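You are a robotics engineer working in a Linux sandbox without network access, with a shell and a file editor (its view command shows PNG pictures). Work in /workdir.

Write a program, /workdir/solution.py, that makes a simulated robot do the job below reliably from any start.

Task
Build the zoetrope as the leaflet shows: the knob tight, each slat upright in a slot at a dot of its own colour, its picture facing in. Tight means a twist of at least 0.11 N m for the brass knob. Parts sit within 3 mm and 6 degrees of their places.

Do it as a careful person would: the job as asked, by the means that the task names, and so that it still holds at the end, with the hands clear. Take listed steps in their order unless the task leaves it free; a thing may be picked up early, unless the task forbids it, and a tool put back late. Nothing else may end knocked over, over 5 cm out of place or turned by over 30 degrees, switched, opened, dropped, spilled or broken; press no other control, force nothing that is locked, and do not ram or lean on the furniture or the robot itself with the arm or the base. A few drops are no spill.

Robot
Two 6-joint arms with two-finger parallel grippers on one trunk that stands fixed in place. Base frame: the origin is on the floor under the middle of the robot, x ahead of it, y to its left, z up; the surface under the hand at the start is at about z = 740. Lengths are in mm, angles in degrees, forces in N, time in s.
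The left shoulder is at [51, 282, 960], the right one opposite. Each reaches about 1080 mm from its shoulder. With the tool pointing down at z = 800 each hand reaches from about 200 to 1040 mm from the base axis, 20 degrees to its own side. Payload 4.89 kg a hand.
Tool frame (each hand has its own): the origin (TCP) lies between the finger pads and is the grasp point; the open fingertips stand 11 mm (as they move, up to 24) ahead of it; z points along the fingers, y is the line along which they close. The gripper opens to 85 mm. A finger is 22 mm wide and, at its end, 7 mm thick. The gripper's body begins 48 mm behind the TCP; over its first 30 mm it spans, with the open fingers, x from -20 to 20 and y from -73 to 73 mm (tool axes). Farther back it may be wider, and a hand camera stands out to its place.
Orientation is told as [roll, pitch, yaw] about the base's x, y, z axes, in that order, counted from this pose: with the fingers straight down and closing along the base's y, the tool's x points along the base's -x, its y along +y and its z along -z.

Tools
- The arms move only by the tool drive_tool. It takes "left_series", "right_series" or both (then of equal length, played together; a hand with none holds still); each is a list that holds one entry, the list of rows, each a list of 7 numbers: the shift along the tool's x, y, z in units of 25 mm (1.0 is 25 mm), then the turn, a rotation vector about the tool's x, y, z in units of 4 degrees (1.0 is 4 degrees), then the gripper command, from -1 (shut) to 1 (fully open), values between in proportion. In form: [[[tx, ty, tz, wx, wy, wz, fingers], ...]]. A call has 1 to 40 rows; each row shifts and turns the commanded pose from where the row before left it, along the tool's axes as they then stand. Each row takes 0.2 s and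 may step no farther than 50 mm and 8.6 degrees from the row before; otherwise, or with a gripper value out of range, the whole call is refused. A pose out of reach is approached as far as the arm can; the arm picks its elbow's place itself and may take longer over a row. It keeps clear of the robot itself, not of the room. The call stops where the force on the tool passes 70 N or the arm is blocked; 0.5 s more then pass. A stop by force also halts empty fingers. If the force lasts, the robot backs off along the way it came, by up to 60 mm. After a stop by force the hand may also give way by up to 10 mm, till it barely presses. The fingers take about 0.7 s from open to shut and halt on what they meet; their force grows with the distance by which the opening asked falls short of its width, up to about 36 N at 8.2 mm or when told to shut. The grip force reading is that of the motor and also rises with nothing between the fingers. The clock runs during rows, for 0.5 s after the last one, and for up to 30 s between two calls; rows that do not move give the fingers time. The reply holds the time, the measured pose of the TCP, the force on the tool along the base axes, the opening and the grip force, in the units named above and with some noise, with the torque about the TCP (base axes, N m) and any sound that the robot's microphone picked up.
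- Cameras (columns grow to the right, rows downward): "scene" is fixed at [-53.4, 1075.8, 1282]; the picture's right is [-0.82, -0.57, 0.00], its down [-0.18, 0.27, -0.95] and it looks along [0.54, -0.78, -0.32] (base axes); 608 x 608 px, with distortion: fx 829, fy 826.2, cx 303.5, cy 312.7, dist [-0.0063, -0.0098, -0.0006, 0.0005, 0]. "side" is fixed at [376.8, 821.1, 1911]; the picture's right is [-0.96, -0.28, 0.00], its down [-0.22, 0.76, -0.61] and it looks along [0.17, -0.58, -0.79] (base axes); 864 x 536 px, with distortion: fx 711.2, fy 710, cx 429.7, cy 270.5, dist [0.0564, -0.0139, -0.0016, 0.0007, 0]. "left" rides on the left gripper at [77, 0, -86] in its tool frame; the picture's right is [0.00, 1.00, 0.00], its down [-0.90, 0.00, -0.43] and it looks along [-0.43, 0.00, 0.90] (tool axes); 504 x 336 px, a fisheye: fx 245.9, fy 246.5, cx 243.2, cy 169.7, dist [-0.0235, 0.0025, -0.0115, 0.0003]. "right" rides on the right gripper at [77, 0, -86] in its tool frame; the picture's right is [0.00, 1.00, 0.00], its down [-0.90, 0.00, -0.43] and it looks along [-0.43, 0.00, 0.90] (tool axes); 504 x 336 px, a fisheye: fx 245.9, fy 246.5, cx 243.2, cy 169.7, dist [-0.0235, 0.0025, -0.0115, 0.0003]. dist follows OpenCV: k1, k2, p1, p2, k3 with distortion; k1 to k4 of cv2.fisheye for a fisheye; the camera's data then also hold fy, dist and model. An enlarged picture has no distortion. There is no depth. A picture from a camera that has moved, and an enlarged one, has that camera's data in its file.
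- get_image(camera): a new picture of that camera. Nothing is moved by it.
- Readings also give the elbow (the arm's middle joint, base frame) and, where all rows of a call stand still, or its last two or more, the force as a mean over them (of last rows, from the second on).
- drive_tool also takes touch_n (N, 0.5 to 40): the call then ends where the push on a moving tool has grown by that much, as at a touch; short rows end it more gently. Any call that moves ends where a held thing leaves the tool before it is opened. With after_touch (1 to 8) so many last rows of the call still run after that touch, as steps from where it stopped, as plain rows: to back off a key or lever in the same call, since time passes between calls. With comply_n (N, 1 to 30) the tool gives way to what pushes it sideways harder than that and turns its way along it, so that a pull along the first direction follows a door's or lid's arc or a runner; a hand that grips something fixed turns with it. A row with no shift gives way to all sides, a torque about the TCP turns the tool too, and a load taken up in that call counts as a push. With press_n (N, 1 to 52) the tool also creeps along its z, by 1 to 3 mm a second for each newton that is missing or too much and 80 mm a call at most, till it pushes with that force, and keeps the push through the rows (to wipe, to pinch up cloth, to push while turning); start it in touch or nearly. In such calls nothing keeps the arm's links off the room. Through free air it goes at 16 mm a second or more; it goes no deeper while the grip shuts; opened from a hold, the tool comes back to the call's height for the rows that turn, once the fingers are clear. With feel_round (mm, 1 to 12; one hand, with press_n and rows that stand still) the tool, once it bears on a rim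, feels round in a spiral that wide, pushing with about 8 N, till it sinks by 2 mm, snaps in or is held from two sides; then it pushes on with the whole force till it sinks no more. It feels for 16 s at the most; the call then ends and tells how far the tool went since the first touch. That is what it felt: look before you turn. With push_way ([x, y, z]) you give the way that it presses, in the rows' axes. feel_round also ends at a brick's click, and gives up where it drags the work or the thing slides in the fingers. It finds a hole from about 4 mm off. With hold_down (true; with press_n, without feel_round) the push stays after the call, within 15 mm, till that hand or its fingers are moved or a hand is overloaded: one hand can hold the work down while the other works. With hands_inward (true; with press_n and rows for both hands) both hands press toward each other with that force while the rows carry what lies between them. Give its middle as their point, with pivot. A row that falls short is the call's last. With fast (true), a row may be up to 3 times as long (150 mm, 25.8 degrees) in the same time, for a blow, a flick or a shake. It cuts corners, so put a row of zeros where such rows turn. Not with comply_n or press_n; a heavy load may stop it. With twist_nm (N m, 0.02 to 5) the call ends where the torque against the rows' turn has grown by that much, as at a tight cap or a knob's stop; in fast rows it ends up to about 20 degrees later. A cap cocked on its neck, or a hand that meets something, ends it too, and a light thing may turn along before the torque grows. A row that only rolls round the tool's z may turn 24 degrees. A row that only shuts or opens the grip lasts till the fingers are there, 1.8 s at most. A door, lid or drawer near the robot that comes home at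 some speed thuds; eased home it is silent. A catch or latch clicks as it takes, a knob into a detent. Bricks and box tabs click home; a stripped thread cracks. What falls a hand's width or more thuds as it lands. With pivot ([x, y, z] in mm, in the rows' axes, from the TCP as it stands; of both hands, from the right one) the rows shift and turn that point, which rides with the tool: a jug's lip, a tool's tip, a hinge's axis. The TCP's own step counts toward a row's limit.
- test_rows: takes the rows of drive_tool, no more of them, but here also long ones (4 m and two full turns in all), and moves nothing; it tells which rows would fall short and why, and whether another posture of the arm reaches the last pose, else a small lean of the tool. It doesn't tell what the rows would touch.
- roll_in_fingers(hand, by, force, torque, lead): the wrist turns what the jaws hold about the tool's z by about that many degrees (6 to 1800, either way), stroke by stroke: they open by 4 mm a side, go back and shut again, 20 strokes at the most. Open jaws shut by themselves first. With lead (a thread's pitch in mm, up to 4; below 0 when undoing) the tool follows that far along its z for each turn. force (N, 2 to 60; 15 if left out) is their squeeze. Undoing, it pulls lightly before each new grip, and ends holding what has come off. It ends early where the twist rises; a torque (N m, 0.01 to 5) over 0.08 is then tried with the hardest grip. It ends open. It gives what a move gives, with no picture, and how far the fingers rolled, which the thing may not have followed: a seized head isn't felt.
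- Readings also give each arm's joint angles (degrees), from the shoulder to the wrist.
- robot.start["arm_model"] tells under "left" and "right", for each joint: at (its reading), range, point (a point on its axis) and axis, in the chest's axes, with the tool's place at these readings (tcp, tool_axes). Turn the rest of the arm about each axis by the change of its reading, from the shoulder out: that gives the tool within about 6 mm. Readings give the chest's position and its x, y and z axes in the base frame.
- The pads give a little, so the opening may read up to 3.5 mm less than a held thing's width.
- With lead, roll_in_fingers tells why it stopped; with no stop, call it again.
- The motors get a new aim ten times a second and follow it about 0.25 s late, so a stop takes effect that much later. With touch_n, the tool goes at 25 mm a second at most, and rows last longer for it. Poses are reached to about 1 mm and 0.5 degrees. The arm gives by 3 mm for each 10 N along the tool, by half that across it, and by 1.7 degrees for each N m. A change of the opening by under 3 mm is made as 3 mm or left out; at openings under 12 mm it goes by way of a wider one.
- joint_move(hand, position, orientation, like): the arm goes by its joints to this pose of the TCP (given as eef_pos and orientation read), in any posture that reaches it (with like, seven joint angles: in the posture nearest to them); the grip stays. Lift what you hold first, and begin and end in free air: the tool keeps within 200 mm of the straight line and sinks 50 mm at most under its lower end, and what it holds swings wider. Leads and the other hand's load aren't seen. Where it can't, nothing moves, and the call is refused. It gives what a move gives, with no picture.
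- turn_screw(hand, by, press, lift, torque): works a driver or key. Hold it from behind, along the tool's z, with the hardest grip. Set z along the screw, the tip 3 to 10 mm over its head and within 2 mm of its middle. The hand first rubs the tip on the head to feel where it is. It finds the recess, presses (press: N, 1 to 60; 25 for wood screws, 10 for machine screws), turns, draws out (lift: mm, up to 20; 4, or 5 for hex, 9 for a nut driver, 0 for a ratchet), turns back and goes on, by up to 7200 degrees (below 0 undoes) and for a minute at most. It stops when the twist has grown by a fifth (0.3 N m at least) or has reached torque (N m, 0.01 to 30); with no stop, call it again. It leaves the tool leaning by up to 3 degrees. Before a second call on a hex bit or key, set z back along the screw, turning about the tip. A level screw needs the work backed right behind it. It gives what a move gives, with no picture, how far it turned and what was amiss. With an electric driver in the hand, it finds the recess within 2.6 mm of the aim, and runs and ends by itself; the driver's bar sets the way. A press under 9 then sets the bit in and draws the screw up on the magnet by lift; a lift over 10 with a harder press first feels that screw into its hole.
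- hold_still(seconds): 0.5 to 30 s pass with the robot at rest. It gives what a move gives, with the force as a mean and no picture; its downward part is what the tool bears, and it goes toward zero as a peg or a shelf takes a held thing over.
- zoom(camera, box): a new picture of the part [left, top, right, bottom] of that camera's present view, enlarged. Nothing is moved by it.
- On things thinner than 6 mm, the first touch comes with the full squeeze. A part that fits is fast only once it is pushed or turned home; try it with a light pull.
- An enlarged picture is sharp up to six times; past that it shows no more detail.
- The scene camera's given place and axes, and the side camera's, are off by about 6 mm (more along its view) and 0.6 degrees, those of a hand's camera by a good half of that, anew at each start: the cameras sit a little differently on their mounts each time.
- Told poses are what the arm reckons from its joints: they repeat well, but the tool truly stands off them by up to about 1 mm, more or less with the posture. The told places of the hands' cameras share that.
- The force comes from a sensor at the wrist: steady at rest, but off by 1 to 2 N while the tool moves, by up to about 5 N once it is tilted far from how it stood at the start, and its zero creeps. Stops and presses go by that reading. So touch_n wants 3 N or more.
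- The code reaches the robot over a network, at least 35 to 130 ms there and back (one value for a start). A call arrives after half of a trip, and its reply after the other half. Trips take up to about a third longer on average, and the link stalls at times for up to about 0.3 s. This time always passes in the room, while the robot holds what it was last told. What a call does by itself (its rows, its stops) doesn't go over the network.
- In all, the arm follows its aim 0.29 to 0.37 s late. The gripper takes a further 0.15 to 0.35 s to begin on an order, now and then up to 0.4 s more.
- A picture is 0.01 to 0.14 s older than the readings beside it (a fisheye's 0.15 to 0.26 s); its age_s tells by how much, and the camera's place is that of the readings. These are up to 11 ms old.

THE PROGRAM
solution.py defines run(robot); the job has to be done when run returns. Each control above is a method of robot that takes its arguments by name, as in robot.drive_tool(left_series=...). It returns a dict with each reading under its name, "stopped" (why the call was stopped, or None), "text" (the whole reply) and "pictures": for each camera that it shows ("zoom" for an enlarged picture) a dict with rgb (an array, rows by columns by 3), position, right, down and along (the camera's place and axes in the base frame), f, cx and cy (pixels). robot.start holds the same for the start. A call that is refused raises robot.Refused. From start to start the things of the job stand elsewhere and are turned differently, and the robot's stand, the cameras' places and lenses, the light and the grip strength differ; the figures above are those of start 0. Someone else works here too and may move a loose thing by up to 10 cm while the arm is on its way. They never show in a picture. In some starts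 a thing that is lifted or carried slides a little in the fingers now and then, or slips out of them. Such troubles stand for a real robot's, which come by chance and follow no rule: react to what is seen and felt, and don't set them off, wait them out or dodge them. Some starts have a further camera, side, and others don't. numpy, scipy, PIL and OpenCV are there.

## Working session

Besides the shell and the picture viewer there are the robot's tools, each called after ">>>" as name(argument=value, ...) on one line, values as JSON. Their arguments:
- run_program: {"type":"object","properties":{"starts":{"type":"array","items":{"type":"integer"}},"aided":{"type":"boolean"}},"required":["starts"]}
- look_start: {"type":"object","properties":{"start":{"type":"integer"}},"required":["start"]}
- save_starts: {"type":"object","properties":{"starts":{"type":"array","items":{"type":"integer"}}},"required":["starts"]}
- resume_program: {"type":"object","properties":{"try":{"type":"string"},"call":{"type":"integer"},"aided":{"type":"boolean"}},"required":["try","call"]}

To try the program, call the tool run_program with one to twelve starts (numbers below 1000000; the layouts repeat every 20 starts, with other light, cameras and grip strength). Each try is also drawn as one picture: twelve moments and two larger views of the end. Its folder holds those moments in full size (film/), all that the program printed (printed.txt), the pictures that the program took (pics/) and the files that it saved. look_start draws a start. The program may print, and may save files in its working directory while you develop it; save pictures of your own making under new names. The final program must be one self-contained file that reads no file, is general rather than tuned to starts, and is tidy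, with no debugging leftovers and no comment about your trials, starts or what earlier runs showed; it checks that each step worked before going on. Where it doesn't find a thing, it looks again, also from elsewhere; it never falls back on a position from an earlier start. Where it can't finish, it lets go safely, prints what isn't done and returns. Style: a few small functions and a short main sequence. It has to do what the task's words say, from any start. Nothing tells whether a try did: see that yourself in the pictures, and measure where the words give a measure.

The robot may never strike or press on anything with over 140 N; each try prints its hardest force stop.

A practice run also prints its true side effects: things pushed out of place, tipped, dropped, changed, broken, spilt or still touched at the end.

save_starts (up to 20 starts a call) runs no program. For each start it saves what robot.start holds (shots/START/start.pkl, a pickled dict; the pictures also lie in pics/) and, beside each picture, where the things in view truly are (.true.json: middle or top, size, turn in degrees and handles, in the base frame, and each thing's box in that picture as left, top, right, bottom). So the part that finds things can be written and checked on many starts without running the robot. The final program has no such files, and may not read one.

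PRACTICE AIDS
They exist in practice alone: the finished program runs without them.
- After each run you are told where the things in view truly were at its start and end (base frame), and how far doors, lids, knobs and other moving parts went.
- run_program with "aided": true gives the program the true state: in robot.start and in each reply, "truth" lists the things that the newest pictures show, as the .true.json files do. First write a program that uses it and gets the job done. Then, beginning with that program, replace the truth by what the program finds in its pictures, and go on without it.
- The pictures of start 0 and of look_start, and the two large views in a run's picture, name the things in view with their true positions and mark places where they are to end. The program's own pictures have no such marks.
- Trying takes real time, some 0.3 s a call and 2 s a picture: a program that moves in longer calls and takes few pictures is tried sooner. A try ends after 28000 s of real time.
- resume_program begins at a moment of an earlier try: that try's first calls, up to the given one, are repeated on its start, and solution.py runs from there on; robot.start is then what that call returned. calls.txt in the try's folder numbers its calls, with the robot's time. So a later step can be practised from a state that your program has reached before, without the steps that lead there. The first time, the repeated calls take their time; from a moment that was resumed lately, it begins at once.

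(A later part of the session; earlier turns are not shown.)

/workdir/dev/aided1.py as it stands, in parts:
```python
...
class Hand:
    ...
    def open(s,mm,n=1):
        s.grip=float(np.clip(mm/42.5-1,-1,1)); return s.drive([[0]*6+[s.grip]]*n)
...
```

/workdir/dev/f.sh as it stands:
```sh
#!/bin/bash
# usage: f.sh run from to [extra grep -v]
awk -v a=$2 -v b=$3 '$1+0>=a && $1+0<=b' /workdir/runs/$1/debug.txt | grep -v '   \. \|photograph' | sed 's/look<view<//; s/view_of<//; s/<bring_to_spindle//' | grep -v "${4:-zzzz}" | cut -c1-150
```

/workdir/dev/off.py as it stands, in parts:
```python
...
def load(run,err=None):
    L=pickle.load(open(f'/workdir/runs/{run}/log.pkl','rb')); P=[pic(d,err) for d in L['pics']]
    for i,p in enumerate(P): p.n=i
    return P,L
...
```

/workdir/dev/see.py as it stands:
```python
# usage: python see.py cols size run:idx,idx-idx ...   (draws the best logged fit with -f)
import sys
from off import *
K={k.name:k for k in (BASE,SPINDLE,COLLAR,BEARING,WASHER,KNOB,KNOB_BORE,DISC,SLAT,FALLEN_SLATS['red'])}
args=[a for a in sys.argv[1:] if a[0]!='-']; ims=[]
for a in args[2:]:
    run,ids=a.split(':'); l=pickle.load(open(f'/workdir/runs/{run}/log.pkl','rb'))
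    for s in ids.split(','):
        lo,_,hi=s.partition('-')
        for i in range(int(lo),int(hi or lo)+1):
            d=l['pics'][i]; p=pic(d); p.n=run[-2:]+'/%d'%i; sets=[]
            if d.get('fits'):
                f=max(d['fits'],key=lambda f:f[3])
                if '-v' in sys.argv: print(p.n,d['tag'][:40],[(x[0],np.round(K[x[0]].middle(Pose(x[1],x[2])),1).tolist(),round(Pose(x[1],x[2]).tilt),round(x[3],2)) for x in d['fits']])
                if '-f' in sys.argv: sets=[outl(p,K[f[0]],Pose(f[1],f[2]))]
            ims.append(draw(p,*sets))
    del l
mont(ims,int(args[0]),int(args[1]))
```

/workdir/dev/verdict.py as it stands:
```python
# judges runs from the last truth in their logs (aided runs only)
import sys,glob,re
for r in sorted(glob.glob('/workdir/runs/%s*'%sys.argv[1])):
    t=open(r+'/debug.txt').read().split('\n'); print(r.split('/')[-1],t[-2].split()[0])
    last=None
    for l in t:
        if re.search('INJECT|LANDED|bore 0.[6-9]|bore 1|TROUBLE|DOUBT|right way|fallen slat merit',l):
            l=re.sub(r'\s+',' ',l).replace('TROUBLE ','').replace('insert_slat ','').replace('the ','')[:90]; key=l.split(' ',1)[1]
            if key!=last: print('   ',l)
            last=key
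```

>>> run_program(starts=[112,113,114,115,116,117,118,119,120,121,122,123], aided=true)

```text
start 112: the program ran to its end; ended at 1647 s after 755 calls; force stops 0; side effects: none; picture: runs/026_start112/film.png
truly, at the start (base frame, mm): brass collar middle [837.0, 138.0, 758.0], turned 166.0 degrees; ball bearing middle [675.0, 250.0, 760.0], turned -90.0 degrees; ball bearing middle [675.0, 312.0, 760.0], turned -90.0 degrees; thick nylon washer middle [675.0, 372.0, 760.0], turned -90.0 degrees; black drum disc middle [912.0, -248.0, 771.0], turned -1.0 degrees; red slat middle [905.0, 261.0, 788.0], turned -90.0 degrees; orange slat middle [675.0, -112.0, 788.0], turned -90.0 degrees; yellow slat middle [815.0, 327.0, 788.0], turned -90.0 degrees; green slat middle [675.0, -310.0, 788.0], turned -90.0 degrees; blue slat middle [905.0, 393.0, 788.0], turned -90.0 degrees; purple slat middle [815.0, 195.0, 788.0], turned -90.0 degrees; red slat middle [675.0, -178.0, 788.0], turned -90.0 degrees; orange slat middle [815.0, 393.0, 788.0], turned -90.0 degrees; yellow slat middle [905.0, 327.0, 788.0], turned -90.0 degrees; green slat middle [815.0, 261.0, 788.0], turned -90.0 degrees; blue slat middle [905.0, 195.0, 788.0], turned -90.0 degrees
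truly, at the end (base frame, mm): brass collar middle [790.0, 40.0, 784.0], turned -126.0 degrees; ball bearing middle [790.0, 40.0, 828.0], turned -105.0 degrees; ball bearing middle [790.0, 40.0, 797.0], turned -106.0 degrees; thick nylon washer middle [790.0, 40.0, 837.0], turned -110.0 degrees; black drum disc middle [790.0, 40.0, 812.0], turned 13.0 degrees; red slat middle [772.0, 118.0, 840.0], turned 13.0 degrees; orange slat middle [768.0, -33.0, 842.0], turned 163.0 degrees; yellow slat middle [847.0, 93.0, 841.0], turned -47.0 degrees; green slat middle [865.0, 57.0, 841.0], turned -77.0 degrees; blue slat middle [714.0, 64.0, 840.0], turned 73.0 degrees; purple slat middle [842.0, -16.0, 842.0], turned -137.0 degrees; red slat middle [807.0, -34.0, 842.0], turned -167.0 degrees; orange slat middle [813.0, 116.0, 840.0], turned -17.0 degrees; yellow slat middle [733.0, -13.0, 841.0], turned 133.0 degrees; green slat middle [714.0, 23.0, 840.0], turned 103.0 degrees; blue slat middle [863.0, 18.0, 842.0], turned -107.0 degrees
The zoetrope is built.

start 113: the program ran to its end; ended at 2047 s after 970 calls; force stops 0; side effects: none; picture: runs/026_start113/film.png
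truly, at the start (base frame, mm): brass collar middle [734.0, 115.0, 758.0], turned 82.0 degrees; ball bearing middle [475.0, 150.0, 760.0], turned -90.0 degrees; ball bearing middle [475.0, 212.0, 760.0], turned -90.0 degrees; thick nylon washer middle [475.0, 272.0, 760.0], turned -90.0 degrees; black drum disc middle [673.0, -298.0, 772.0], turned -12.0 degrees; red slat middle [705.0, 161.0, 788.0], turned -90.0 degrees; orange slat middle [475.0, -212.0, 788.0], turned -90.0 degrees; yellow slat middle [615.0, 227.0, 788.0], turned -90.0 degrees; green slat middle [475.0, -410.0, 788.0], turned -90.0 degrees; blue slat middle [705.0, 293.0, 788.0], turned -90.0 degrees; purple slat middle [615.0, 95.0, 788.0], turned -90.0 degrees; red slat middle [475.0, -278.0, 788.0], turned -90.0 degrees; orange slat middle [615.0, 293.0, 788.0], turned -90.0 degrees; yellow slat middle [705.0, 227.0, 788.0], turned -90.0 degrees; green slat middle [615.0, 161.0, 788.0], turned -90.0 degrees; blue slat middle [705.0, 95.0, 788.0], turned -90.0 degrees
truly, at the end (base frame, mm): brass collar middle [591.0, -60.0, 784.0], turned 44.0 degrees; ball bearing middle [591.0, -59.0, 797.0], turned -107.0 degrees; ball bearing middle [590.0, -60.0, 828.0], turned -106.0 degrees; thick nylon washer middle [590.0, -59.0, 837.0], turned -124.0 degrees; black drum disc middle [591.0, -60.0, 812.0], turned -8.0 degrees; red slat middle [601.0, 18.0, 840.0], turned -8.0 degrees; orange slat middle [541.0, -123.0, 841.0], turned 142.0 degrees; yellow slat middle [661.0, -31.0, 841.0], turned -68.0 degrees; green slat middle [513.0, -49.0, 840.0], turned 82.0 degrees; blue slat middle [527.0, -10.0, 840.0], turned 52.0 degrees; purple slat middle [619.0, -130.0, 842.0], turned -158.0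 degrees; red slat middle [580.0, -135.0, 841.0], turned 172.0 degrees; orange slat middle [637.0, 1.0, 841.0], turned -38.0 degrees; yellow slat middle [516.0, -89.0, 841.0], turned 112.0 degrees; green slat middle [668.0, -70.0, 841.0], turned -98.0 degrees; blue slat middle [650.0, -106.0, 842.0], turned -128.0 degrees
The zoetrope is built.

start 114: the program ran to its end; ended at 1801 s after 858 calls; force stops 0; side effects: none; picture: runs/026_start114/film.png
truly, at the start (base frame, mm): brass collar middle [554.0, 343.0, 758.0], turned -178.0 degrees; ball bearing middle [525.0, 150.0, 760.0], turned -90.0 degrees; ball bearing middle [525.0, 212.0, 760.0], turned -90.0 degrees; thick nylon washer middle [525.0, 272.0, 760.0], turned -90.0 degrees; black drum disc middle [690.0, -340.0, 772.0], turned 165.0 degrees; red slat middle [755.0, 161.0, 788.0], turned -90.0 degrees; orange slat middle [525.0, -212.0, 788.0], turned -90.0 degrees; yellow slat middle [665.0, 227.0, 788.0], turned -90.0 degrees; green slat middle [525.0, -410.0, 788.0], turned -90.0 degrees; blue slat middle [755.0, 293.0, 788.0], turned -90.0 degrees; purple slat middle [665.0, 95.0, 788.0], turned -90.0 degrees; red slat middle [525.0, -278.0, 788.0], turned -90.0 degrees; orange slat middle [665.0, 293.0, 788.0], turned -90.0 degrees; yellow slat middle [755.0, 227.0, 788.0], turned -90.0 degrees; green slat middle [665.0, 161.0, 788.0], turned -90.0 degrees; blue slat middle [755.0, 95.0, 788.0], turned -90.0 degrees
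truly, at the end (base frame, mm): brass collar middle [640.0, -60.0, 784.0], turned 156.0 degrees; ball bearing middle [640.0, -60.0, 828.0], turned -107.0 degrees; ball bearing middle [641.0, -60.0, 797.0], turned -106.0 degrees; thick nylon washer middle [640.0, -60.0, 837.0], turned -125.0 degrees; black drum disc middle [641.0, -60.0, 812.0], turned 176.0 degrees; red slat middle [646.0, 18.0, 841.0], turned -4.0 degrees; orange slat middle [684.0, 5.0, 841.0], turned -34.0 degrees; yellow slat middle [572.0, -94.0, 841.0], turned 116.0 degrees; green slat middle [719.0, -66.0, 841.0], turned -94.0 degrees; blue slat middle [575.0, -17.0, 841.0], turned 56.0 degrees; purple slat middle [676.0, -132.0, 841.0], turned -154.0 degrees; red slat middle [636.0, -138.0, 841.0], turned 176.0 degrees; orange slat middle [598.0, -125.0, 841.0], turned 146.0 degrees; yellow slat middle [712.0, -25.0, 841.0], turned -64.0 degrees; green slat middle [563.0, -55.0, 841.0], turned 86.0 degrees; blue slat middle [707.0, -104.0, 841.0], turned -124.0 degrees
Checking whether it fell on to the spindle: the collar slipped out of the fingers
The zoetrope is built.

start 115: the program ran to its end; ended at 1503 s after 731 calls; force stops 0; side effects: none; picture: runs/026_start115/film.png
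truly, at the start (base frame, mm): brass collar middle [791.0, 330.0, 758.0], turned -91.0 degrees; ball bearing middle [525.0, 250.0, 760.0], turned -90.0 degrees; ball bearing middle [525.0, 312.0, 760.0], turned -90.0 degrees; thick nylon washer middle [525.0, 372.0, 760.0], turned -90.0 degrees; black drum disc middle [684.0, -304.0, 769.0], turned -117.0 degrees; red slat middle [755.0, 261.0, 788.0], turned -90.0 degrees; orange slat middle [525.0, -112.0, 788.0], turned -90.0 degrees; yellow slat middle [665.0, 327.0, 788.0], turned -90.0 degrees; green slat middle [525.0, -310.0, 788.0], turned -90.0 degrees; blue slat middle [755.0, 393.0, 788.0], turned -90.0 degrees; purple slat middle [665.0, 195.0, 788.0], turned -90.0 degrees; red slat middle [525.0, -178.0, 788.0], turned -90.0 degrees; orange slat middle [665.0, 393.0, 788.0], turned -90.0 degrees; yellow slat middle [755.0, 327.0, 788.0], turned -90.0 degrees; green slat middle [665.0, 261.0, 788.0], turned -90.0 degrees; blue slat middle [755.0, 195.0, 788.0], turned -90.0 degrees
truly, at the end (base frame, mm): brass collar middle [640.0, 40.0, 784.0], turned -112.0 degrees; ball bearing middle [640.0, 40.0, 828.0], turned -108.0 degrees; ball bearing middle [640.0, 40.0, 797.0], turned -106.0 degrees; thick nylon washer middle [640.0, 40.0, 837.0], turned -128.0 degrees; black drum disc middle [640.0, 40.0, 812.0], turned -88.0 degrees; red slat middle [718.0, 43.0, 841.0], turned -88.0 degrees; orange slat middle [571.0, 76.0, 841.0], turned 62.0 degrees; yellow slat middle [598.0, 106.0, 841.0], turned 32.0 degrees; green slat middle [637.0, 118.0, 841.0], turned 2.0 degrees; blue slat middle [676.0, 107.0, 841.0], turned -28.0 degrees; purple slat middle [707.0, 82.0, 841.0], turned -58.0 degrees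; red slat middle [560.0, 37.0, 841.0], turned 92.0 degrees; orange slat middle [709.0, 3.0, 841.0], turned -118.0 degrees; yellow slat middle [681.0, -27.0, 841.0], turned -148.0 degrees; green slat middle [643.0, -40.0, 841.0], turned -178.0 degrees; blue slat middle [603.0, -29.0, 841.0], turned 152.0 degrees
The zoetrope is built.

start 116: the program ran to its end; ended at 1780 s after 856 calls; force stops 0; side effects: none; picture: runs/026_start116/film.png
truly, at the start (base frame, mm): brass collar middle [507.0, 157.0, 750.0], turned 86.0 degrees; ball bearing middle [625.0, 100.0, 760.0], turned -90.0 degrees; ball bearing middle [625.0, 162.0, 760.0], turned -90.0 degrees; thick nylon washer middle [625.0, 222.0, 760.0], turned -90.0 degrees; black drum disc middle [777.0, -411.0, 772.0], turned 157.0 degrees; red slat middle [855.0, 111.0, 788.0], turned -90.0 degrees; orange slat middle [625.0, -262.0, 788.0], turned -90.0 degrees; yellow slat middle [765.0, 177.0, 788.0], turned -90.0 degrees; green slat middle [625.0, -460.0, 788.0], turned -90.0 degrees; blue slat middle [855.0, 243.0, 788.0], turned -90.0 degrees; purple slat middle [765.0, 45.0, 788.0], turned -90.0 degrees; red slat middle [625.0, -328.0, 788.0], turned -90.0 degrees; orange slat middle [765.0, 243.0, 788.0], turned -90.0 degrees; yellow slat middle [855.0, 177.0, 788.0], turned -90.0 degrees; green slat middle [765.0, 111.0, 788.0], turned -90.0 degrees; blue slat middle [855.0, 45.0, 788.0], turned -90.0 degrees
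truly, at the end (base frame, mm): 
The zoetrope is built.

start 117: the program ran to its end; ended at 1534 s after 729 calls; force stops 0; side effects: none; picture: runs/026_start117/film.png
truly, at the start (base frame, mm): brass collar middle [753.0, 247.0, 758.0], turned -109.0 degrees; ball bearing middle [575.0, 250.0, 760.0], turned -90.0 degrees; ball bearing middle [575.0, 312.0, 760.0], turned -90.0 degrees; thick nylon washer middle [575.0, 372.0, 760.0], turned -90.0 degrees; black drum disc middle [794.0, -149.0, 771.0], turned 103.0 degrees; red slat middle [805.0, 261.0, 788.0], turned -90.0 degrees; orange slat middle [575.0, -112.0, 788.0], turned -90.0 degrees; yellow slat middle [715.0, 327.0, 788.0], turned -90.0 degrees; green slat middle [575.0, -310.0, 788.0], turned -90.0 degrees; blue slat middle [805.0, 393.0, 788.0], turned -90.0 degrees; purple slat middle [715.0, 195.0, 788.0], turned -90.0 degrees; red slat middle [575.0, -178.0, 788.0], turned -90.0 degrees; orange slat middle [715.0, 393.0, 788.0], turned -90.0 degrees; yellow slat middle [805.0, 327.0, 788.0], turned -90.0 degrees; green slat middle [715.0, 261.0, 788.0], turned -90.0 degrees; blue slat middle [805.0, 195.0, 788.0], turned -90.0 degrees
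truly, at the end (base frame, mm): brass collar middle [690.0, 40.0, 784.0], turned -122.0 degrees; ball bearing middle [690.0, 40.0, 828.0], turned -109.0 degrees; ball bearing middle [690.0, 40.0, 797.0], turned -106.0 degrees; thick nylon washer middle [690.0, 40.0, 837.0], turned -113.0 degrees; black drum disc middle [690.0, 40.0, 812.0], turned 73.0 degrees; red slat middle [764.0, 17.0, 841.0], turned -107.0 degrees; orange slat middle [637.0, 97.0, 841.0], turned 43.0 degrees; yellow slat middle [708.0, -36.0, 841.0], turned -167.0 degrees; green slat middle [667.0, -34.0, 841.0], turned 163.0 degrees; blue slat middle [633.0, -13.0, 841.0], turned 133.0 degrees; purple slat middle [764.0, 57.0, 841.0], turned -77.0 degrees; red slat middle [615.0, 63.0, 841.0], turned 73.0 degrees; orange slat middle [744.0, -19.0, 841.0], turned -137.0 degrees; yellow slat middle [672.0, 118.0, 841.0], turned 13.0 degrees; green slat middle [713.0, 114.0, 841.0], turned -17.0 degrees; blue slat middle [747.0, 93.0, 841.0], turned -47.0 degrees
The zoetrope is built.

start 118: the program ran to its end; ended at 1548 s after 729 calls; force stops 0; side effects: none; picture: runs/026_start118/film.png
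truly, at the start (base frame, mm): brass collar middle [763.0, 189.0, 758.0], turned 63.0 degrees; ball bearing middle [575.0, 200.0, 760.0], turned -90.0 degrees; ball bearing middle [575.0, 262.0, 760.0], turned -90.0 degrees; thick nylon washer middle [575.0, 322.0, 760.0], turned -90.0 degrees; black drum disc middle [728.0, -333.0, 770.0], turned -21.0 degrees; red slat middle [805.0, 211.0, 788.0], turned -90.0 degrees; orange slat middle [575.0, -162.0, 788.0], turned -90.0 degrees; yellow slat middle [715.0, 277.0, 788.0], turned -90.0 degrees; green slat middle [575.0, -360.0, 788.0], turned -90.0 degrees; blue slat middle [805.0, 343.0, 788.0], turned -90.0 degrees; purple slat middle [715.0, 145.0, 788.0], turned -90.0 degrees; red slat middle [575.0, -228.0, 788.0], turned -90.0 degrees; orange slat middle [715.0, 343.0, 788.0], turned -90.0 degrees; yellow slat middle [805.0, 277.0, 788.0], turned -90.0 degrees; green slat middle [715.0, 211.0, 788.0], turned -90.0 degrees; blue slat middle [805.0, 145.0, 788.0], turned -90.0 degrees
truly, at the end (base frame, mm): brass collar middle [690.0, -10.0, 784.0], turned 40.0 degrees; ball bearing middle [690.0, -10.0, 797.0], turned -107.0 degrees; ball bearing middle [690.0, -10.0, 828.0], turned -122.0 degrees; thick nylon washer middle [690.0, -10.0, 837.0], turned -126.0 degrees; black drum disc middle [690.0, -10.0, 812.0], turned 14.0 degrees; red slat middle [710.0, -87.0, 841.0], turned -166.0 degrees; orange slat middle [712.0, 65.0, 841.0], turned -16.0 degrees; yellow slat middle [634.0, -65.0, 841.0], turned 134.0 degrees; green slat middle [616.0, -29.0, 841.0], turned 104.0 degrees; blue slat middle [765.0, -31.0, 841.0], turned -106.0 degrees; purple slat middle [637.0, 45.0, 841.0], turned 44.0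 degrees; red slat middle [672.0, 64.0, 841.0], turned 14.0 degrees; orange slat middle [669.0, -85.0, 841.0], turned 164.0 degrees; yellow slat middle [746.0, 44.0, 841.0], turned -46.0 degrees; green slat middle [765.0, 8.0, 841.0], turned -76.0 degrees; blue slat middle [614.0, 11.0, 841.0], turned 74.0 degrees
The zoetrope is built.

start 119: the program ran to its end; ended at 1860 s after 891 calls; force stops 0; side effects: none; picture: runs/026_start119/film.png
truly, at the start (base frame, mm): brass collar middle [586.0, 94.0, 758.0], turned -59.0 degrees; ball bearing middle [625.0, 250.0, 760.0], turned -90.0 degrees; ball bearing middle [625.0, 312.0, 760.0], turned -90.0 degrees; thick nylon washer middle [625.0, 372.0, 760.0], turned -90.0 degrees; black drum disc middle [823.0, -280.0, 771.0], turned -168.0 degrees; red slat middle [855.0, 261.0, 788.0], turned -90.0 degrees; orange slat middle [625.0, -112.0, 788.0], turned -90.0 degrees; yellow slat middle [765.0, 327.0, 788.0], turned -90.0 degrees; green slat middle [625.0, -310.0, 788.0], turned -90.0 degrees; blue slat middle [855.0, 393.0, 788.0], turned -90.0 degrees; purple slat middle [765.0, 195.0, 788.0], turned -90.0 degrees; red slat middle [625.0, -178.0, 788.0], turned -90.0 degrees; orange slat middle [765.0, 393.0, 788.0], turned -90.0 degrees; yellow slat middle [855.0, 327.0, 788.0], turned -90.0 degrees; green slat middle [765.0, 261.0, 788.0], turned -90.0 degrees; blue slat middle [855.0, 195.0, 788.0], turned -90.0 degrees
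truly, at the end (base frame, mm): ball bearing middle [740.0, 40.0, 828.0], turned -107.0 degrees; ball bearing middle [740.0, 40.0, 797.0], turned -106.0 degrees; thick nylon washer middle [740.0, 40.0, 837.0], turned -111.0 degrees; black drum disc middle [740.0, 40.0, 812.0], turned 29.0 degrees; red slat middle [779.0, -28.0, 840.0], turned -150.0 degrees; orange slat middle [740.0, -38.0, 841.0], turned 179.0 degrees; yellow slat middle [779.0, 106.0, 841.0], turned -31.0 degrees; green slat middle [671.0, 0.0, 842.0], turned 119.0 degrees; blue slat middle [664.0, 40.0, 842.0], turned 90.0 degrees; purple slat middle [675.0, 78.0, 842.0], turned 59.0 degrees; red slat middle [703.0, 106.0, 842.0], turned 29.0 degrees; orange slat middle [741.0, 116.0, 841.0], turned -1.0 degrees; yellow slat middle [700.0, -29.0, 841.0], turned 149.0 degrees; green slat middle [808.0, 79.0, 840.0], turned -60.0 degrees; blue slat middle [819.0, 39.0, 840.0], turned -90.0 degrees; purple slat middle [809.0, 0.0, 840.0], turned -121.0 degrees
Checking whether it fell on to the spindle: the disc slipped out of the fingers
The zoetrope is built.

start 120: the program ran to its end; ended at 1564 s after 729 calls; force stops 0; side effects: none; picture: runs/026_start120/film.png
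truly, at the start (base frame, mm): brass collar middle [506.0, 126.0, 758.0], turned 78.0 degrees; ball bearing middle [525.0, 250.0, 760.0], turned -90.0 degrees; ball bearing middle [525.0, 312.0, 760.0], turned -90.0 degrees; thick nylon washer middle [525.0, 372.0, 760.0], turned -90.0 degrees; black drum disc middle [695.0, -251.0, 772.0], turned 38.0 degrees; red slat middle [755.0, 261.0, 788.0], turned -90.0 degrees; orange slat middle [525.0, -112.0, 788.0], turned -90.0 degrees; yellow slat middle [665.0, 327.0, 788.0], turned -90.0 degrees; green slat middle [525.0, -310.0, 788.0], turned -90.0 degrees; blue slat middle [755.0, 393.0, 788.0], turned -90.0 degrees; purple slat middle [665.0, 195.0, 788.0], turned -90.0 degrees; red slat middle [525.0, -178.0, 788.0], turned -90.0 degrees; orange slat middle [665.0, 393.0, 788.0], turned -90.0 degrees; yellow slat middle [755.0, 327.0, 788.0], turned -90.0 degrees; green slat middle [665.0, 261.0, 788.0], turned -90.0 degrees; blue slat middle [755.0, 195.0, 788.0], turned -90.0 degrees
truly, at the end (base frame, mm): brass collar middle [640.0, 40.0, 784.0], turned 77.0 degrees; ball bearing middle [640.0, 40.0, 828.0], turned -106.0 degrees; ball bearing middle [641.0, 40.0, 797.0], turned -106.0 degrees; thick nylon washer middle [640.0, 40.0, 837.0], turned -124.0 degrees; black drum disc middle [641.0, 40.0, 812.0], turned 57.0 degrees; red slat middle [575.0, 83.0, 841.0], turned 57.0 degrees; orange slat middle [677.0, -29.0, 841.0], turned -153.0 degrees; yellow slat middle [637.0, -36.0, 841.0], turned 177.0 degrees; green slat middle [598.0, -26.0, 841.0], turned 147.0 degrees; blue slat middle [710.0, 76.0, 841.0], turned -63.0 degrees; purple slat middle [720.0, 37.0, 841.0], turned -93.0 degrees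; red slat middle [706.0, -2.0, 841.0], turned -123.0 degrees; orange slat middle [605.0, 110.0, 841.0], turned 27.0 degrees; yellow slat middle [645.0, 118.0, 841.0], turned -3.0 degrees; green slat middle [684.0, 107.0, 841.0], turned -33.0 degrees; blue slat middle [573.0, 5.0, 841.0], turned 117.0 degrees
The zoetrope is built.

start 121: the program ran to its end; ended at 1627 s after 747 calls; force stops 0; side effects: none; picture: runs/026_start121/film.png
truly, at the start (base frame, mm): brass collar middle [818.0, -99.0, 758.0], turned -159.0 degrees; ball bearing middle [575.0, 200.0, 760.0], turned -90.0 degrees; ball bearing middle [575.0, 262.0, 760.0], turned -90.0 degrees; thick nylon washer middle [575.0, 322.0, 760.0], turned -90.0 degrees; black drum disc middle [714.0, -345.0, 770.0], turned -92.0 degrees; red slat middle [805.0, 211.0, 788.0], turned -90.0 degrees; orange slat middle [575.0, -162.0, 788.0], turned -90.0 degrees; yellow slat middle [715.0, 277.0, 788.0], turned -90.0 degrees; green slat middle [575.0, -360.0, 788.0], turned -90.0 degrees; blue slat middle [805.0, 343.0, 788.0], turned -90.0 degrees; purple slat middle [715.0, 145.0, 788.0], turned -90.0 degrees; red slat middle [575.0, -228.0, 788.0], turned -90.0 degrees; orange slat middle [715.0, 343.0, 788.0], turned -90.0 degrees; yellow slat middle [805.0, 277.0, 788.0], turned -90.0 degrees; green slat middle [715.0, 211.0, 788.0], turned -90.0 degrees; blue slat middle [805.0, 145.0, 788.0], turned -90.0 degrees
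truly, at the end (base frame, mm): brass collar middle [690.0, -10.0, 784.0], turned -136.0 degrees; ball bearing middle [690.0, -10.0, 828.0], turned -107.0 degrees; ball bearing middle [690.0, -10.0, 797.0], turned -76.0 degrees; thick nylon washer middle [690.0, -10.0, 837.0], turned -123.0 degrees; black drum disc middle [690.0, -10.0, 812.0], turned -61.0 degrees; red slat middle [620.0, -49.0, 841.0], turned 119.0 degrees; orange slat middle [769.0, -12.0, 841.0], turned -91.0 degrees; yellow slat middle [623.0, 30.0, 841.0], turned 59.0 degrees; green slat middle [652.0, 59.0, 841.0], turned 29.0 degrees; blue slat middle [689.0, -90.0, 841.0], turned 179.0 degrees; purple slat middle [729.0, 55.0, 841.0], turned -31.0 degrees; red slat middle [757.0, 27.0, 841.0], turned -61.0 degrees; orange slat middle [612.0, -9.0, 841.0], turned 89.0 degrees; yellow slat middle [756.0, -50.0, 841.0], turned -121.0 degrees; green slat middle [727.0, -78.0, 841.0], turned -151.0 degrees; blue slat middle [691.0, 66.0, 841.0], turned -1.0 degrees
The zoetrope is built.

start 122: the program ran to its end; ended at 1660 s after 784 calls; force stops 0; side effects: none; picture: runs/026_start122/film.png
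truly, at the start (base frame, mm): brass collar middle [737.0, -214.0, 758.0], turned 164.0 degrees; ball bearing middle [625.0, 150.0, 760.0], turned -90.0 degrees; ball bearing middle [625.0, 212.0, 760.0], turned -90.0 degrees; thick nylon washer middle [625.0, 272.0, 760.0], turned -90.0 degrees; black drum disc middle [811.0, -408.0, 769.0], turned -37.0 degrees; red slat middle [855.0, 161.0, 788.0], turned -90.0 degrees; orange slat middle [625.0, -212.0, 788.0], turned -90.0 degrees; yellow slat middle [765.0, 227.0, 788.0], turned -90.0 degrees; green slat middle [625.0, -410.0, 788.0], turned -90.0 degrees; blue slat middle [855.0, 293.0, 788.0], turned -90.0 degrees; purple slat middle [765.0, 95.0, 788.0], turned -90.0 degrees; red slat middle [625.0, -278.0, 788.0], turned -90.0 degrees; orange slat middle [765.0, 293.0, 788.0], turned -90.0 degrees; yellow slat middle [855.0, 227.0, 788.0], turned -90.0 degrees; green slat middle [765.0, 161.0, 788.0], turned -90.0 degrees; blue slat middle [855.0, 95.0, 788.0], turned -90.0 degrees
truly, at the end (base frame, mm): brass collar middle [740.0, -60.0, 784.0], turned 179.0 degrees; ball bearing middle [740.0, -60.0, 797.0], turned -105.0 degrees; ball bearing middle [740.0, -60.0, 828.0], turned -106.0 degrees; thick nylon washer middle [740.0, -60.0, 837.0], turned -120.0 degrees; black drum disc middle [740.0, -60.0, 812.0], turned 13.0 degrees; red slat middle [723.0, 14.0, 841.0], turned 13.0 degrees; orange slat middle [762.0, 13.0, 841.0], turned -17.0 degrees; yellow slat middle [681.0, -114.0, 840.0], turned 133.0 degrees; green slat middle [662.0, -78.0, 840.0], turned 103.0 degrees; blue slat middle [815.0, -83.0, 842.0], turned -107.0 degrees; purple slat middle [686.0, -1.0, 840.0], turned 43.0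 degrees; red slat middle [757.0, -136.0, 841.0], turned -167.0 degrees; orange slat middle [716.0, -135.0, 841.0], turned 163.0 degrees; yellow slat middle [796.0, -8.0, 841.0], turned -47.0 degrees; green slat middle [814.0, -43.0, 842.0], turned -77.0 degrees; blue slat middle [664.0, -36.0, 840.0], turned 73.0 degrees
The zoetrope is built.

start 123: the program ran to its end; ended at 1523 s after 731 calls; force stops 0; side effects: none; picture: runs/026_start123/film.png
truly, at the start (base frame, mm): brass collar middle [524.0, -208.0, 758.0], turned 11.0 degrees; ball bearing middle [525.0, 100.0, 760.0], turned -90.0 degrees; ball bearing middle [525.0, 162.0, 760.0], turned -90.0 degrees; thick nylon washer middle [525.0, 222.0, 760.0], turned -90.0 degrees; black drum disc middle [688.0, -448.0, 770.0], turned -54.0 degrees; red slat middle [755.0, 111.0, 788.0], turned -90.0 degrees; orange slat middle [525.0, -262.0, 788.0], turned -90.0 degrees; yellow slat middle [665.0, 177.0, 788.0], turned -90.0 degrees; green slat middle [525.0, -460.0, 788.0], turned -90.0 degrees; blue slat middle [755.0, 243.0, 788.0], turned -90.0 degrees; purple slat middle [665.0, 45.0, 788.0], turned -90.0 degrees; red slat middle [525.0, -328.0, 788.0], turned -90.0 degrees; orange slat middle [665.0, 243.0, 788.0], turned -90.0 degrees; yellow slat middle [755.0, 177.0, 788.0], turned -90.0 degrees; green slat middle [665.0, 111.0, 788.0], turned -90.0 degrees; blue slat middle [755.0, 45.0, 788.0], turned -90.0 degrees
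truly, at the end (base frame, mm): brass collar middle [640.0, -110.0, 784.0], turned -22.0 degrees; ball bearing middle [640.0, -110.0, 797.0], turned -107.0 degrees; ball bearing middle [640.0, -110.0, 828.0], turned -108.0 degrees; thick nylon washer middle [640.0, -110.0, 837.0], turned -108.0 degrees; black drum disc middle [640.0, -110.0, 812.0], turned 44.0 degrees; red slat middle [585.0, -54.0, 841.0], turned 44.0 degrees; orange slat middle [660.0, -186.0, 841.0], turned -166.0 degrees; yellow slat middle [662.0, -35.0, 841.0], turned -16.0 degrees; green slat middle [584.0, -165.0, 841.0], turned 134.0 degrees; blue slat middle [564.0, -130.0, 841.0], turned 104.0 degrees; purple slat middle [715.0, -131.0, 841.0], turned -106.0 degrees; red slat middle [695.0, -166.0, 841.0], turned -136.0 degrees; orange slat middle [621.0, -34.0, 841.0], turned 14.0 degrees; yellow slat middle [619.0, -183.0, 841.0], turned 164.0 degrees; green slat middle [696.0, -56.0, 841.0], turned -46.0 degrees; blue slat middle [718.0, -90.0, 841.0], turned -76.0 degrees
The zoetrope is built.
```

```bash
cd /workdir/dev && python verdict.py 026 && ls ../runs/026_start116 ../runs/026_start116/film
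```

```text
026_start112 1646.7
026_start113 2047.3
    1261.5 blue slat did not go into its place
    1684.2 orange slat did not go into its place
026_start114 1800.7
    260.4 thread collar is not on spindle
    1044.5 red slat slipped out of fingers
026_start115 1502.6
026_start116 1779.8
026_start117 1533.8
026_start118 1548.0
026_start119 1859.7
    372.0 thread fingers missed disc
    392.3 thread disc is not where it was seen
    521.4 thread disc is not on spindle
026_start120 1563.7
026_start121 1627.2
    1434.0 DOUBTFUL slot 7 0.12
026_start122 1659.6
    496.9 thread left hand did not get to [806. -21. 968.]
026_start123 1522.5
../runs/026_start116:
calls.txt
debug.txt
film
film.png
log.pkl
pics
printed.txt
solution.py

../runs/026_start116/film:
00_0s.png
01_39s.png
02_134s.png
03_190s.png
04_299s.png
05_416s.png
06_640s.png
07_898s.png
08_1109s.png
09_1295s.png
10_1596s.png
11_1780s.png
```

View /workdir/runs/026_start116/film.png

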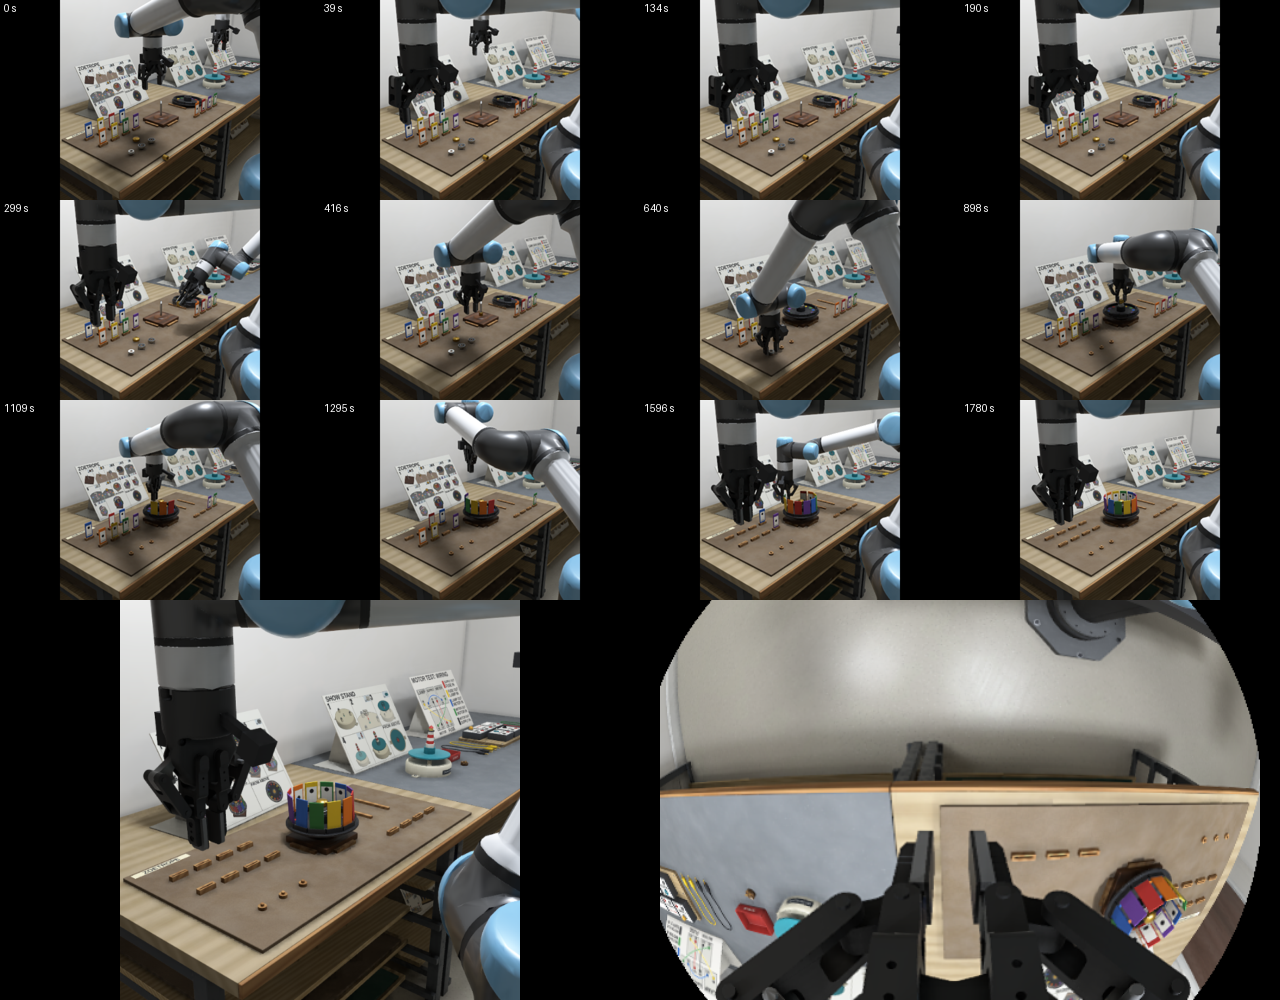

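```bash
cd /workdir/dev && cat > endcheck.py <<'E'
# end state of aided runs from the last logged truth
import sys,glob,pickle,numpy as np
for r in sorted(glob.glob('/workdir/runs/%s*'%sys.argv[1])):
    L=pickle.load(open(r+'/log.pkl','rb')); T=L['pics'][-1]['truth']; del L
    D=[t for t in T if 'disc' in t['name']]
    if not D: print(r[-12:],'no disc in truth',len(T)); continue
    c=np.array(D[0]['centre']); S=[t for t in T if 'slat' in t['name']]
    rad=[np.hypot(*(np.array(t['centre'])-c)[:2]) for t in S]
    face=[(t['yaw']-np.degrees(np.arctan2(*(np.array(t['centre'])-c)[1::-1]))+180)%360-180 for t in S]
    print(r[-12:],len(S),'r %.1f..%.1f'%(min(rad),max(rad)),'z',min(t['centre'][2] for t in S),max(t['centre'][2] for t in S),'tilt',max(t['tilt'] for t in S),'yaw-bearing %.0f..%.0f'%(min(face),max(face)),'stack',sorted(t['centre'][2] for t in T if 'slat' not in t['name']),'disc tilt',D[0]['tilt'])
E
python endcheck.py 026; grep -h "twists\|felt top" ../runs/026_start116/debug.txt; grep -h "twists" ../runs/026_*/debug.txt | awk '{print $NF}' | tr '\n' ' '
```

```text
026_start112 11 r 75.9..80.0 z 840.0 842.0 tilt 4 yaw-bearing -90..-89 stack [784.0, 797.0, 812.0, 828.0, 837.0] disc tilt 1
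026_start113 11 r 74.8..81.2 z 840.0 842.0 tilt 4 yaw-bearing -91..-89 stack [784.0, 797.0, 812.0, 828.0, 837.0] disc tilt 0
026_start114 11 r 76.9..80.1 z 841.0 841.0 tilt 3 yaw-bearing -91..-90 stack [784.0, 797.0, 812.0, 828.0, 837.0] disc tilt 0
026_start115 11 r 76.1..80.1 z 841.0 841.0 tilt 3 yaw-bearing -90..-89 stack [784.0, 797.0, 812.0, 828.0, 837.0] disc tilt 0
026_start116 11 r 75.7..80.1 z 840.0 842.0 tilt 4 yaw-bearing -91..-89 stack [784.0, 797.0, 812.0, 828.0, 837.0] disc tilt 1
026_start117 11 r 75.9..80.0 z 841.0 841.0 tilt 3 yaw-bearing -90..-89 stack [784.0, 797.0, 812.0, 828.0, 837.0] disc tilt 0
026_start118 11 r 76.2..79.6 z 841.0 841.0 tilt 3 yaw-bearing -91..-89 stack [784.0, 797.0, 812.0, 828.0, 837.0] disc tilt 0
026_start119 11 r 75.3..79.8 z 840.0 842.0 tilt 4 yaw-bearing -91..-89 stack [784.0, 797.0, 812.0, 828.0, 837.0] disc tilt 1
026_start120 11 r 76.1..79.6 z 841.0 841.0 tilt 3 yaw-bearing -91..-90 stack [784.0, 797.0, 812.0, 828.0, 837.0] disc tilt 0
026_start121 11 r 75.8..80.1 z 841.0 841.0 tilt 3 yaw-bearing -90..-90 stack [784.0, 797.0, 812.0, 828.0, 837.0] disc tilt 0
026_start122 11 r 75.9..80.0 z 840.0 842.0 tilt 4 yaw-bearing -90..-89 stack [784.0, 797.0, 812.0, 828.0, 837.0] disc tilt 1
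026_start123 11 r 76.0..80.5 z 841.0 841.0 tilt 3 yaw-bearing -91..-90 stack [784.0, 797.0, 812.0, 828.0, 837.0] disc tilt 0
387.6 felt top -0.57 True
455.1 felt top 46.53 True
535.8 felt top 0.2 True
603.6 felt top 16.13 True
668.9 felt top -0.37 True
900.4 twists 0.03 [0.18 0.21]
911.7 felt top 0.23 True
] 0.21] 0.19] 0.19] 0.21] [0.21] ] [0.19] 0.19] ] 0.15] [0.19] 
```

```bash
cd /workdir/dev && ./f.sh 026_start113 1040 1340 'pic \|confirm\|filled' | cut -c1-110 | awk 'NR<14 || NR>26' | head -36; echo; awk '$1+0>=480 && $1+0<=500' ../runs/026_start122/debug.txt | cut -c1-260 | tail -8
```

```text
1042.5 disc left [590.29 -59.56 797.43] 27.63 1.0
1045.4 disc left [590.26 -59.55 797.43] 27.63 1.0
1057.8 measure blue slat [704.98 293.51 788.68] tilt 0.28 1.0
1057.8 take blue slat merit 6.2 of 2
1057.8 grasp [704.91 293.44 807.29] yaw 90.05 lean 0.28 width 3.0
1074.2 HELD gripped blue slat off [0.51 0.34 0.29] tilt 0 gap 2.9
1078.3 HELD lifted blue slat off [ 0.51  0.3  -0.01] tilt 0 gap 2.9
1091.2 sunk blue slat (0.0, 0.0, 0) 2.6 of 22 moved [0.74 0.43]
1099.5 sunk blue slat (-2.2, 0.0, 0) 2.8 of 22 moved [0.01 0.09]
1107.6 sunk blue slat (0.0, -2.2, 0) 1.4 of 22 moved [ 0.18 -0.  ]
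1116.0 sunk blue slat (0.0, 2.2, 0) 1.2 of 22 moved [ 0.21 -0.04]
1124.4 sunk blue slat (2.2, 0.0, 0) 2.5 of 22 moved [ 0.57 -0.44]
1132.9 sunk blue slat (-2.2, -2.2, 0) 1.5 of 22 moved [ 0.45 -0.34]
1251.2 sunk blue slat (4.4, -2.2, 0) 2.1 of 22 moved [ 0.34 -0.43]
1259.6 sunk blue slat (4.4, 2.2, 0) 2.1 of 22 moved [ 0.57 -0.67]
1261.5 TROUBLE insert_slat the blue slat did not go into its place
1287.5 disc left [589.76 -59.46 797.38] 25.32 1.0
1299.4 measure blue slat [704.97  95.35 789.07] tilt 0.24 1.0
1299.4 take blue slat merit 6.5 of 2
1299.4 grasp [704.91  95.3  807.29] yaw -90.04 lean 0.24 width 3.0
1314.1 HELD gripped blue slat off [-0.35  0.63  0.29] tilt 0 gap 2.9
1318.1 HELD lifted blue slat off [-0.17  0.53 -0.31] tilt 0 gap 2.9
1330.5 sunk blue slat (0.0, 0.0, 0) 14.3 of 22 moved [0.95 0.34]
1335.5 PLACED blue slat off [-0.99 -0.49 -1.29] tilt 1

489.6    . l 19 rows {'touch_n': 5.0} [739.9, -59.6, 871.8] [0.0, -0.1, -25.9] gap 13.2 F [0.6, -0.5, 0.7] T [0.09, 0.08, 0.01] stopped in row 14 (left hand): the force on the tool changed by as much as was asked; the commanded pose now l 
489.6 felt top 15.93 True
493.8    . l 12 rows {'press_n': 50} [740.4, -60.0, 855.5] [0.0, -0.3, -26.0] gap 10.0 F [-6.3, 4.1, 50.3] T [0.25, 0.48, -0.01]  
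493.8 pressed bearing -0.37 [-6.3  4.1 50.3]
495.6    . l 5 rows  [740.9, -60.1, 855.6] [-0.1, -0.3, -26.0] gap 10.0 F [0.3, -0.4, 17.1] T [0.11, 0.29, 0.01]  
496.9    . l 13 rows  [740.4, -60.1, 957.2] [-0.1, 0.0, -26.0] gap 12.8 F [1.1, 0.2, -0.3] T [-0.01, 0.17, 0.0] stopped in row 3 (left hand): the held thing left the tool; the commanded pose is now the measured one 
496.9 TROUBLE thread the left hand did not get to [806. -21. 968.]
499.9    . l 11 rows  [806.1, -21.0, 968.0] [-0.1, -0.1, 30.1] gap 12.8 F [0.6, -0.1, 0.7] T [0.03, 0.09, 0.01]  
```

```bash
cd /workdir/dev && awk '$1+0>=1078 && $1+0<=1100' ../runs/026_start113/debug.txt | cut -c1-175; echo; awk '$1+0>=1318 && $1+0<=1336' ../runs/026_start113/debug.txt | cut -c1-175; echo;  ./f.sh 026_start113 1470 1770 'pic \|confirm\|filled' | cut -c1-110 | awk 'NR<12 || NR>26'; python see.py 3 480 026_start113:$(awk '$1+0>=1045 && /pic .*look_at_disc/{print $3; n++; if(n==2) exit}' ../runs/026_start113/debug.txt | tr '\n' ',' | sed 's/,$//') -f
```

```text
1078.3    . l 6 rows  [705.2, 293.8, 973.6] [-0.3, -0.3, 90.3] gap 2.9 F [-0.3, 0.0, -0.3] T [-0.02, -0.03, 0.04]  
1078.3 HELD lifted blue slat off [ 0.51  0.3  -0.01] tilt 0 gap 2.9
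1081.8    . l 13 rows  [656.8, -100.6, 973.6] [-0.2, -0.1, 58.0] gap 2.9 F [-0.2, 0.5, 0.1] T [-0.09, -0.02, 0.04]  
1086.5    . l 20 rows {'touch_n': 5.0} [657.6, -100.5, 877.8] [-0.2, -0.1, 58.0] gap 2.9 F [-0.4, 0.1, 0.3] T [-0.02, -0.04, 0.06]  
1089.6    . l 26 rows {'touch_n': 5.0, 'comply_n': 2} [657.4, -100.6, 867.7] [-0.2, -0.1, 58.0] gap 2.9 F [-0.8, 0.1, 1.2] T [0.03, -0.04, 0.04] stopped in row 13 (left hand):
1091.2    . l 18 rows {'touch_n': 5.0, 'comply_n': 2} [657.1, -100.6, 867.3] [-0.2, -0.1, 58.0] gap 2.9 F [-0.7, 0.3, 1.5] T [0.0, 0.01, 0.04] stopped in row 5 (left hand): th
1091.2 sunk blue slat (0.0, 0.0, 0) 2.6 of 22 moved [0.74 0.43]
1092.8    . l 4 rows  [656.8, -100.6, 882.2] [-0.2, -0.1, 58.0] gap 2.9 F [-0.2, 0.2, -0.2] T [-0.04, -0.01, 0.03]  
1094.1    . l 3 rows  [655.3, -103.0, 882.1] [-0.2, -0.1, 58.0] gap 2.9 F [-0.4, 0.2, 0.1] T [-0.04, -0.03, 0.04]  
1097.9    . l 29 rows {'touch_n': 5.0, 'comply_n': 2} [655.3, -102.8, 867.3] [-0.2, -0.1, 58.0] gap 2.9 F [-0.3, 0.3, 1.6] T [-0.04, -0.02, 0.05] stopped in row 16 (left hand)
1099.5    . l 18 rows {'touch_n': 5.0, 'comply_n': 2} [655.2, -102.8, 867.1] [-0.2, -0.1, 58.0] gap 2.9 F [-0.6, 0.2, 1.8] T [-0.01, -0.01, 0.05] stopped in row 5 (left hand):
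1099.5 sunk blue slat (-2.2, 0.0, 0) 2.8 of 22 moved [0.01 0.09]

1318.1    . l 6 rows  [705.5, 95.4, 974.0] [-0.1, 0.4, -90.2] gap 2.9 F [-0.3, 0.5, -0.2] T [-0.08, -0.01, 0.04]  
1318.1 HELD lifted blue slat off [-0.17  0.53 -0.31] tilt 0 gap 2.9
1320.8    . l 9 rows  [655.4, -103.5, 973.7] [-0.5, 0.3, -124.7] gap 2.9 F [-0.6, 0.4, 0.0] T [-0.07, -0.05, 0.05]  
1325.6    . l 20 rows {'touch_n': 5.0} [655.6, -102.9, 877.8] [-0.4, 0.3, -124.8] gap 2.9 F [0.0, 0.4, 0.4] T [-0.07, 0.02, 0.05]  
1330.5    . l 26 rows {'touch_n': 5.0, 'comply_n': 2} [655.1, -103.3, 856.3] [-0.5, 0.2, -124.7] gap 2.9 F [-0.6, 0.2, 1.8] T [-0.06, -0.02, 0.07] stopped in row 22 (left hand
1330.5 sunk blue slat (0.0, 0.0, 0) 14.3 of 22 moved [0.95 0.34]
1331.9    . l 1 rows  [655.0, -103.3, 856.3] [-0.5, 0.3, -124.7] gap 15.8 F [-0.4, 0.2, 0.1] T [-0.06, -0.03, 0.05]  
1332.9    . l 1 rows  [655.1, -103.3, 856.4] [-0.5, 0.3, -124.7] gap 15.8 F [-0.3, 0.3, 0.2] T [-0.07, -0.03, 0.05]  
1335.5    . l 9 rows  [654.9, -103.0, 906.1] [-0.4, 0.3, -124.7] gap 15.8 F [-0.1, 0.1, -0.1] T [-0.03, 0.01, 0.05]  
1335.5 PLACED blue slat off [-0.99 -0.49 -1.29] tilt 1

1481.5 measure orange slat [ 475.28 -211.06  788.95] tilt 0.22 1.0
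1481.5 take orange slat merit 6.4 of 2
1481.5 grasp [ 475.21 -211.09  807.29] yaw 90.21 lean 0.22 width 3.0
1497.7 HELD gripped orange slat off [ 0.94 -0.43  0.29] tilt 0 gap 2.9
1502.0 HELD lifted orange slat off [ 0.64  0.2  -0.21] tilt 0 gap 2.9
1515.9 sunk orange slat (0.0, 0.0, 0) 1.3 of 22 moved [0.69 1.07]
1524.2 sunk orange slat (-2.2, 0.0, 0) 3.4 of 22 moved [-0.39 -0.37]
1532.7 sunk orange slat (0.0, -2.2, 0) 1.8 of 22 moved [-0.18  0.09]
1540.8 sunk orange slat (0.0, 2.2, 0) 1.7 of 22 moved [-0.05  0.15]
1548.9 sunk orange slat (2.2, 0.0, 0) 2.2 of 22 moved [0.57 0.  ]
1557.0 sunk orange slat (-2.2, -2.2, 0) 2.2 of 22 moved [-0.16 -0.55]
1684.2 TROUBLE insert_slat the orange slat did not go into its place
1710.9 disc right [590.95 -58.63 797.53] 23.75 1.0
1723.2 measure orange slat [ 474.38 -211.04  789.25] tilt 1.78 1.0
1723.2 take orange slat merit 5.6 of 2
1723.2 grasp [ 473.79 -211.06  807.27] yaw 90.19 lean 1.78 width 3.0
1739.9 HELD gripped orange slat off [-0.04 -0.28  0.29] tilt 1 gap 2.9
1744.0 HELD lifted orange slat off [ 0.26 -0.48  0.6 ] tilt 2 gap 2.9
1757.9 sunk orange slat (0.0, 0.0, 0) 2.12 of 22 moved [1.42 0.28]
1766.6 sunk orange slat (-2.2, 0.0, 0) 14.02 of 22 moved [ 0.39 -1.12]
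```

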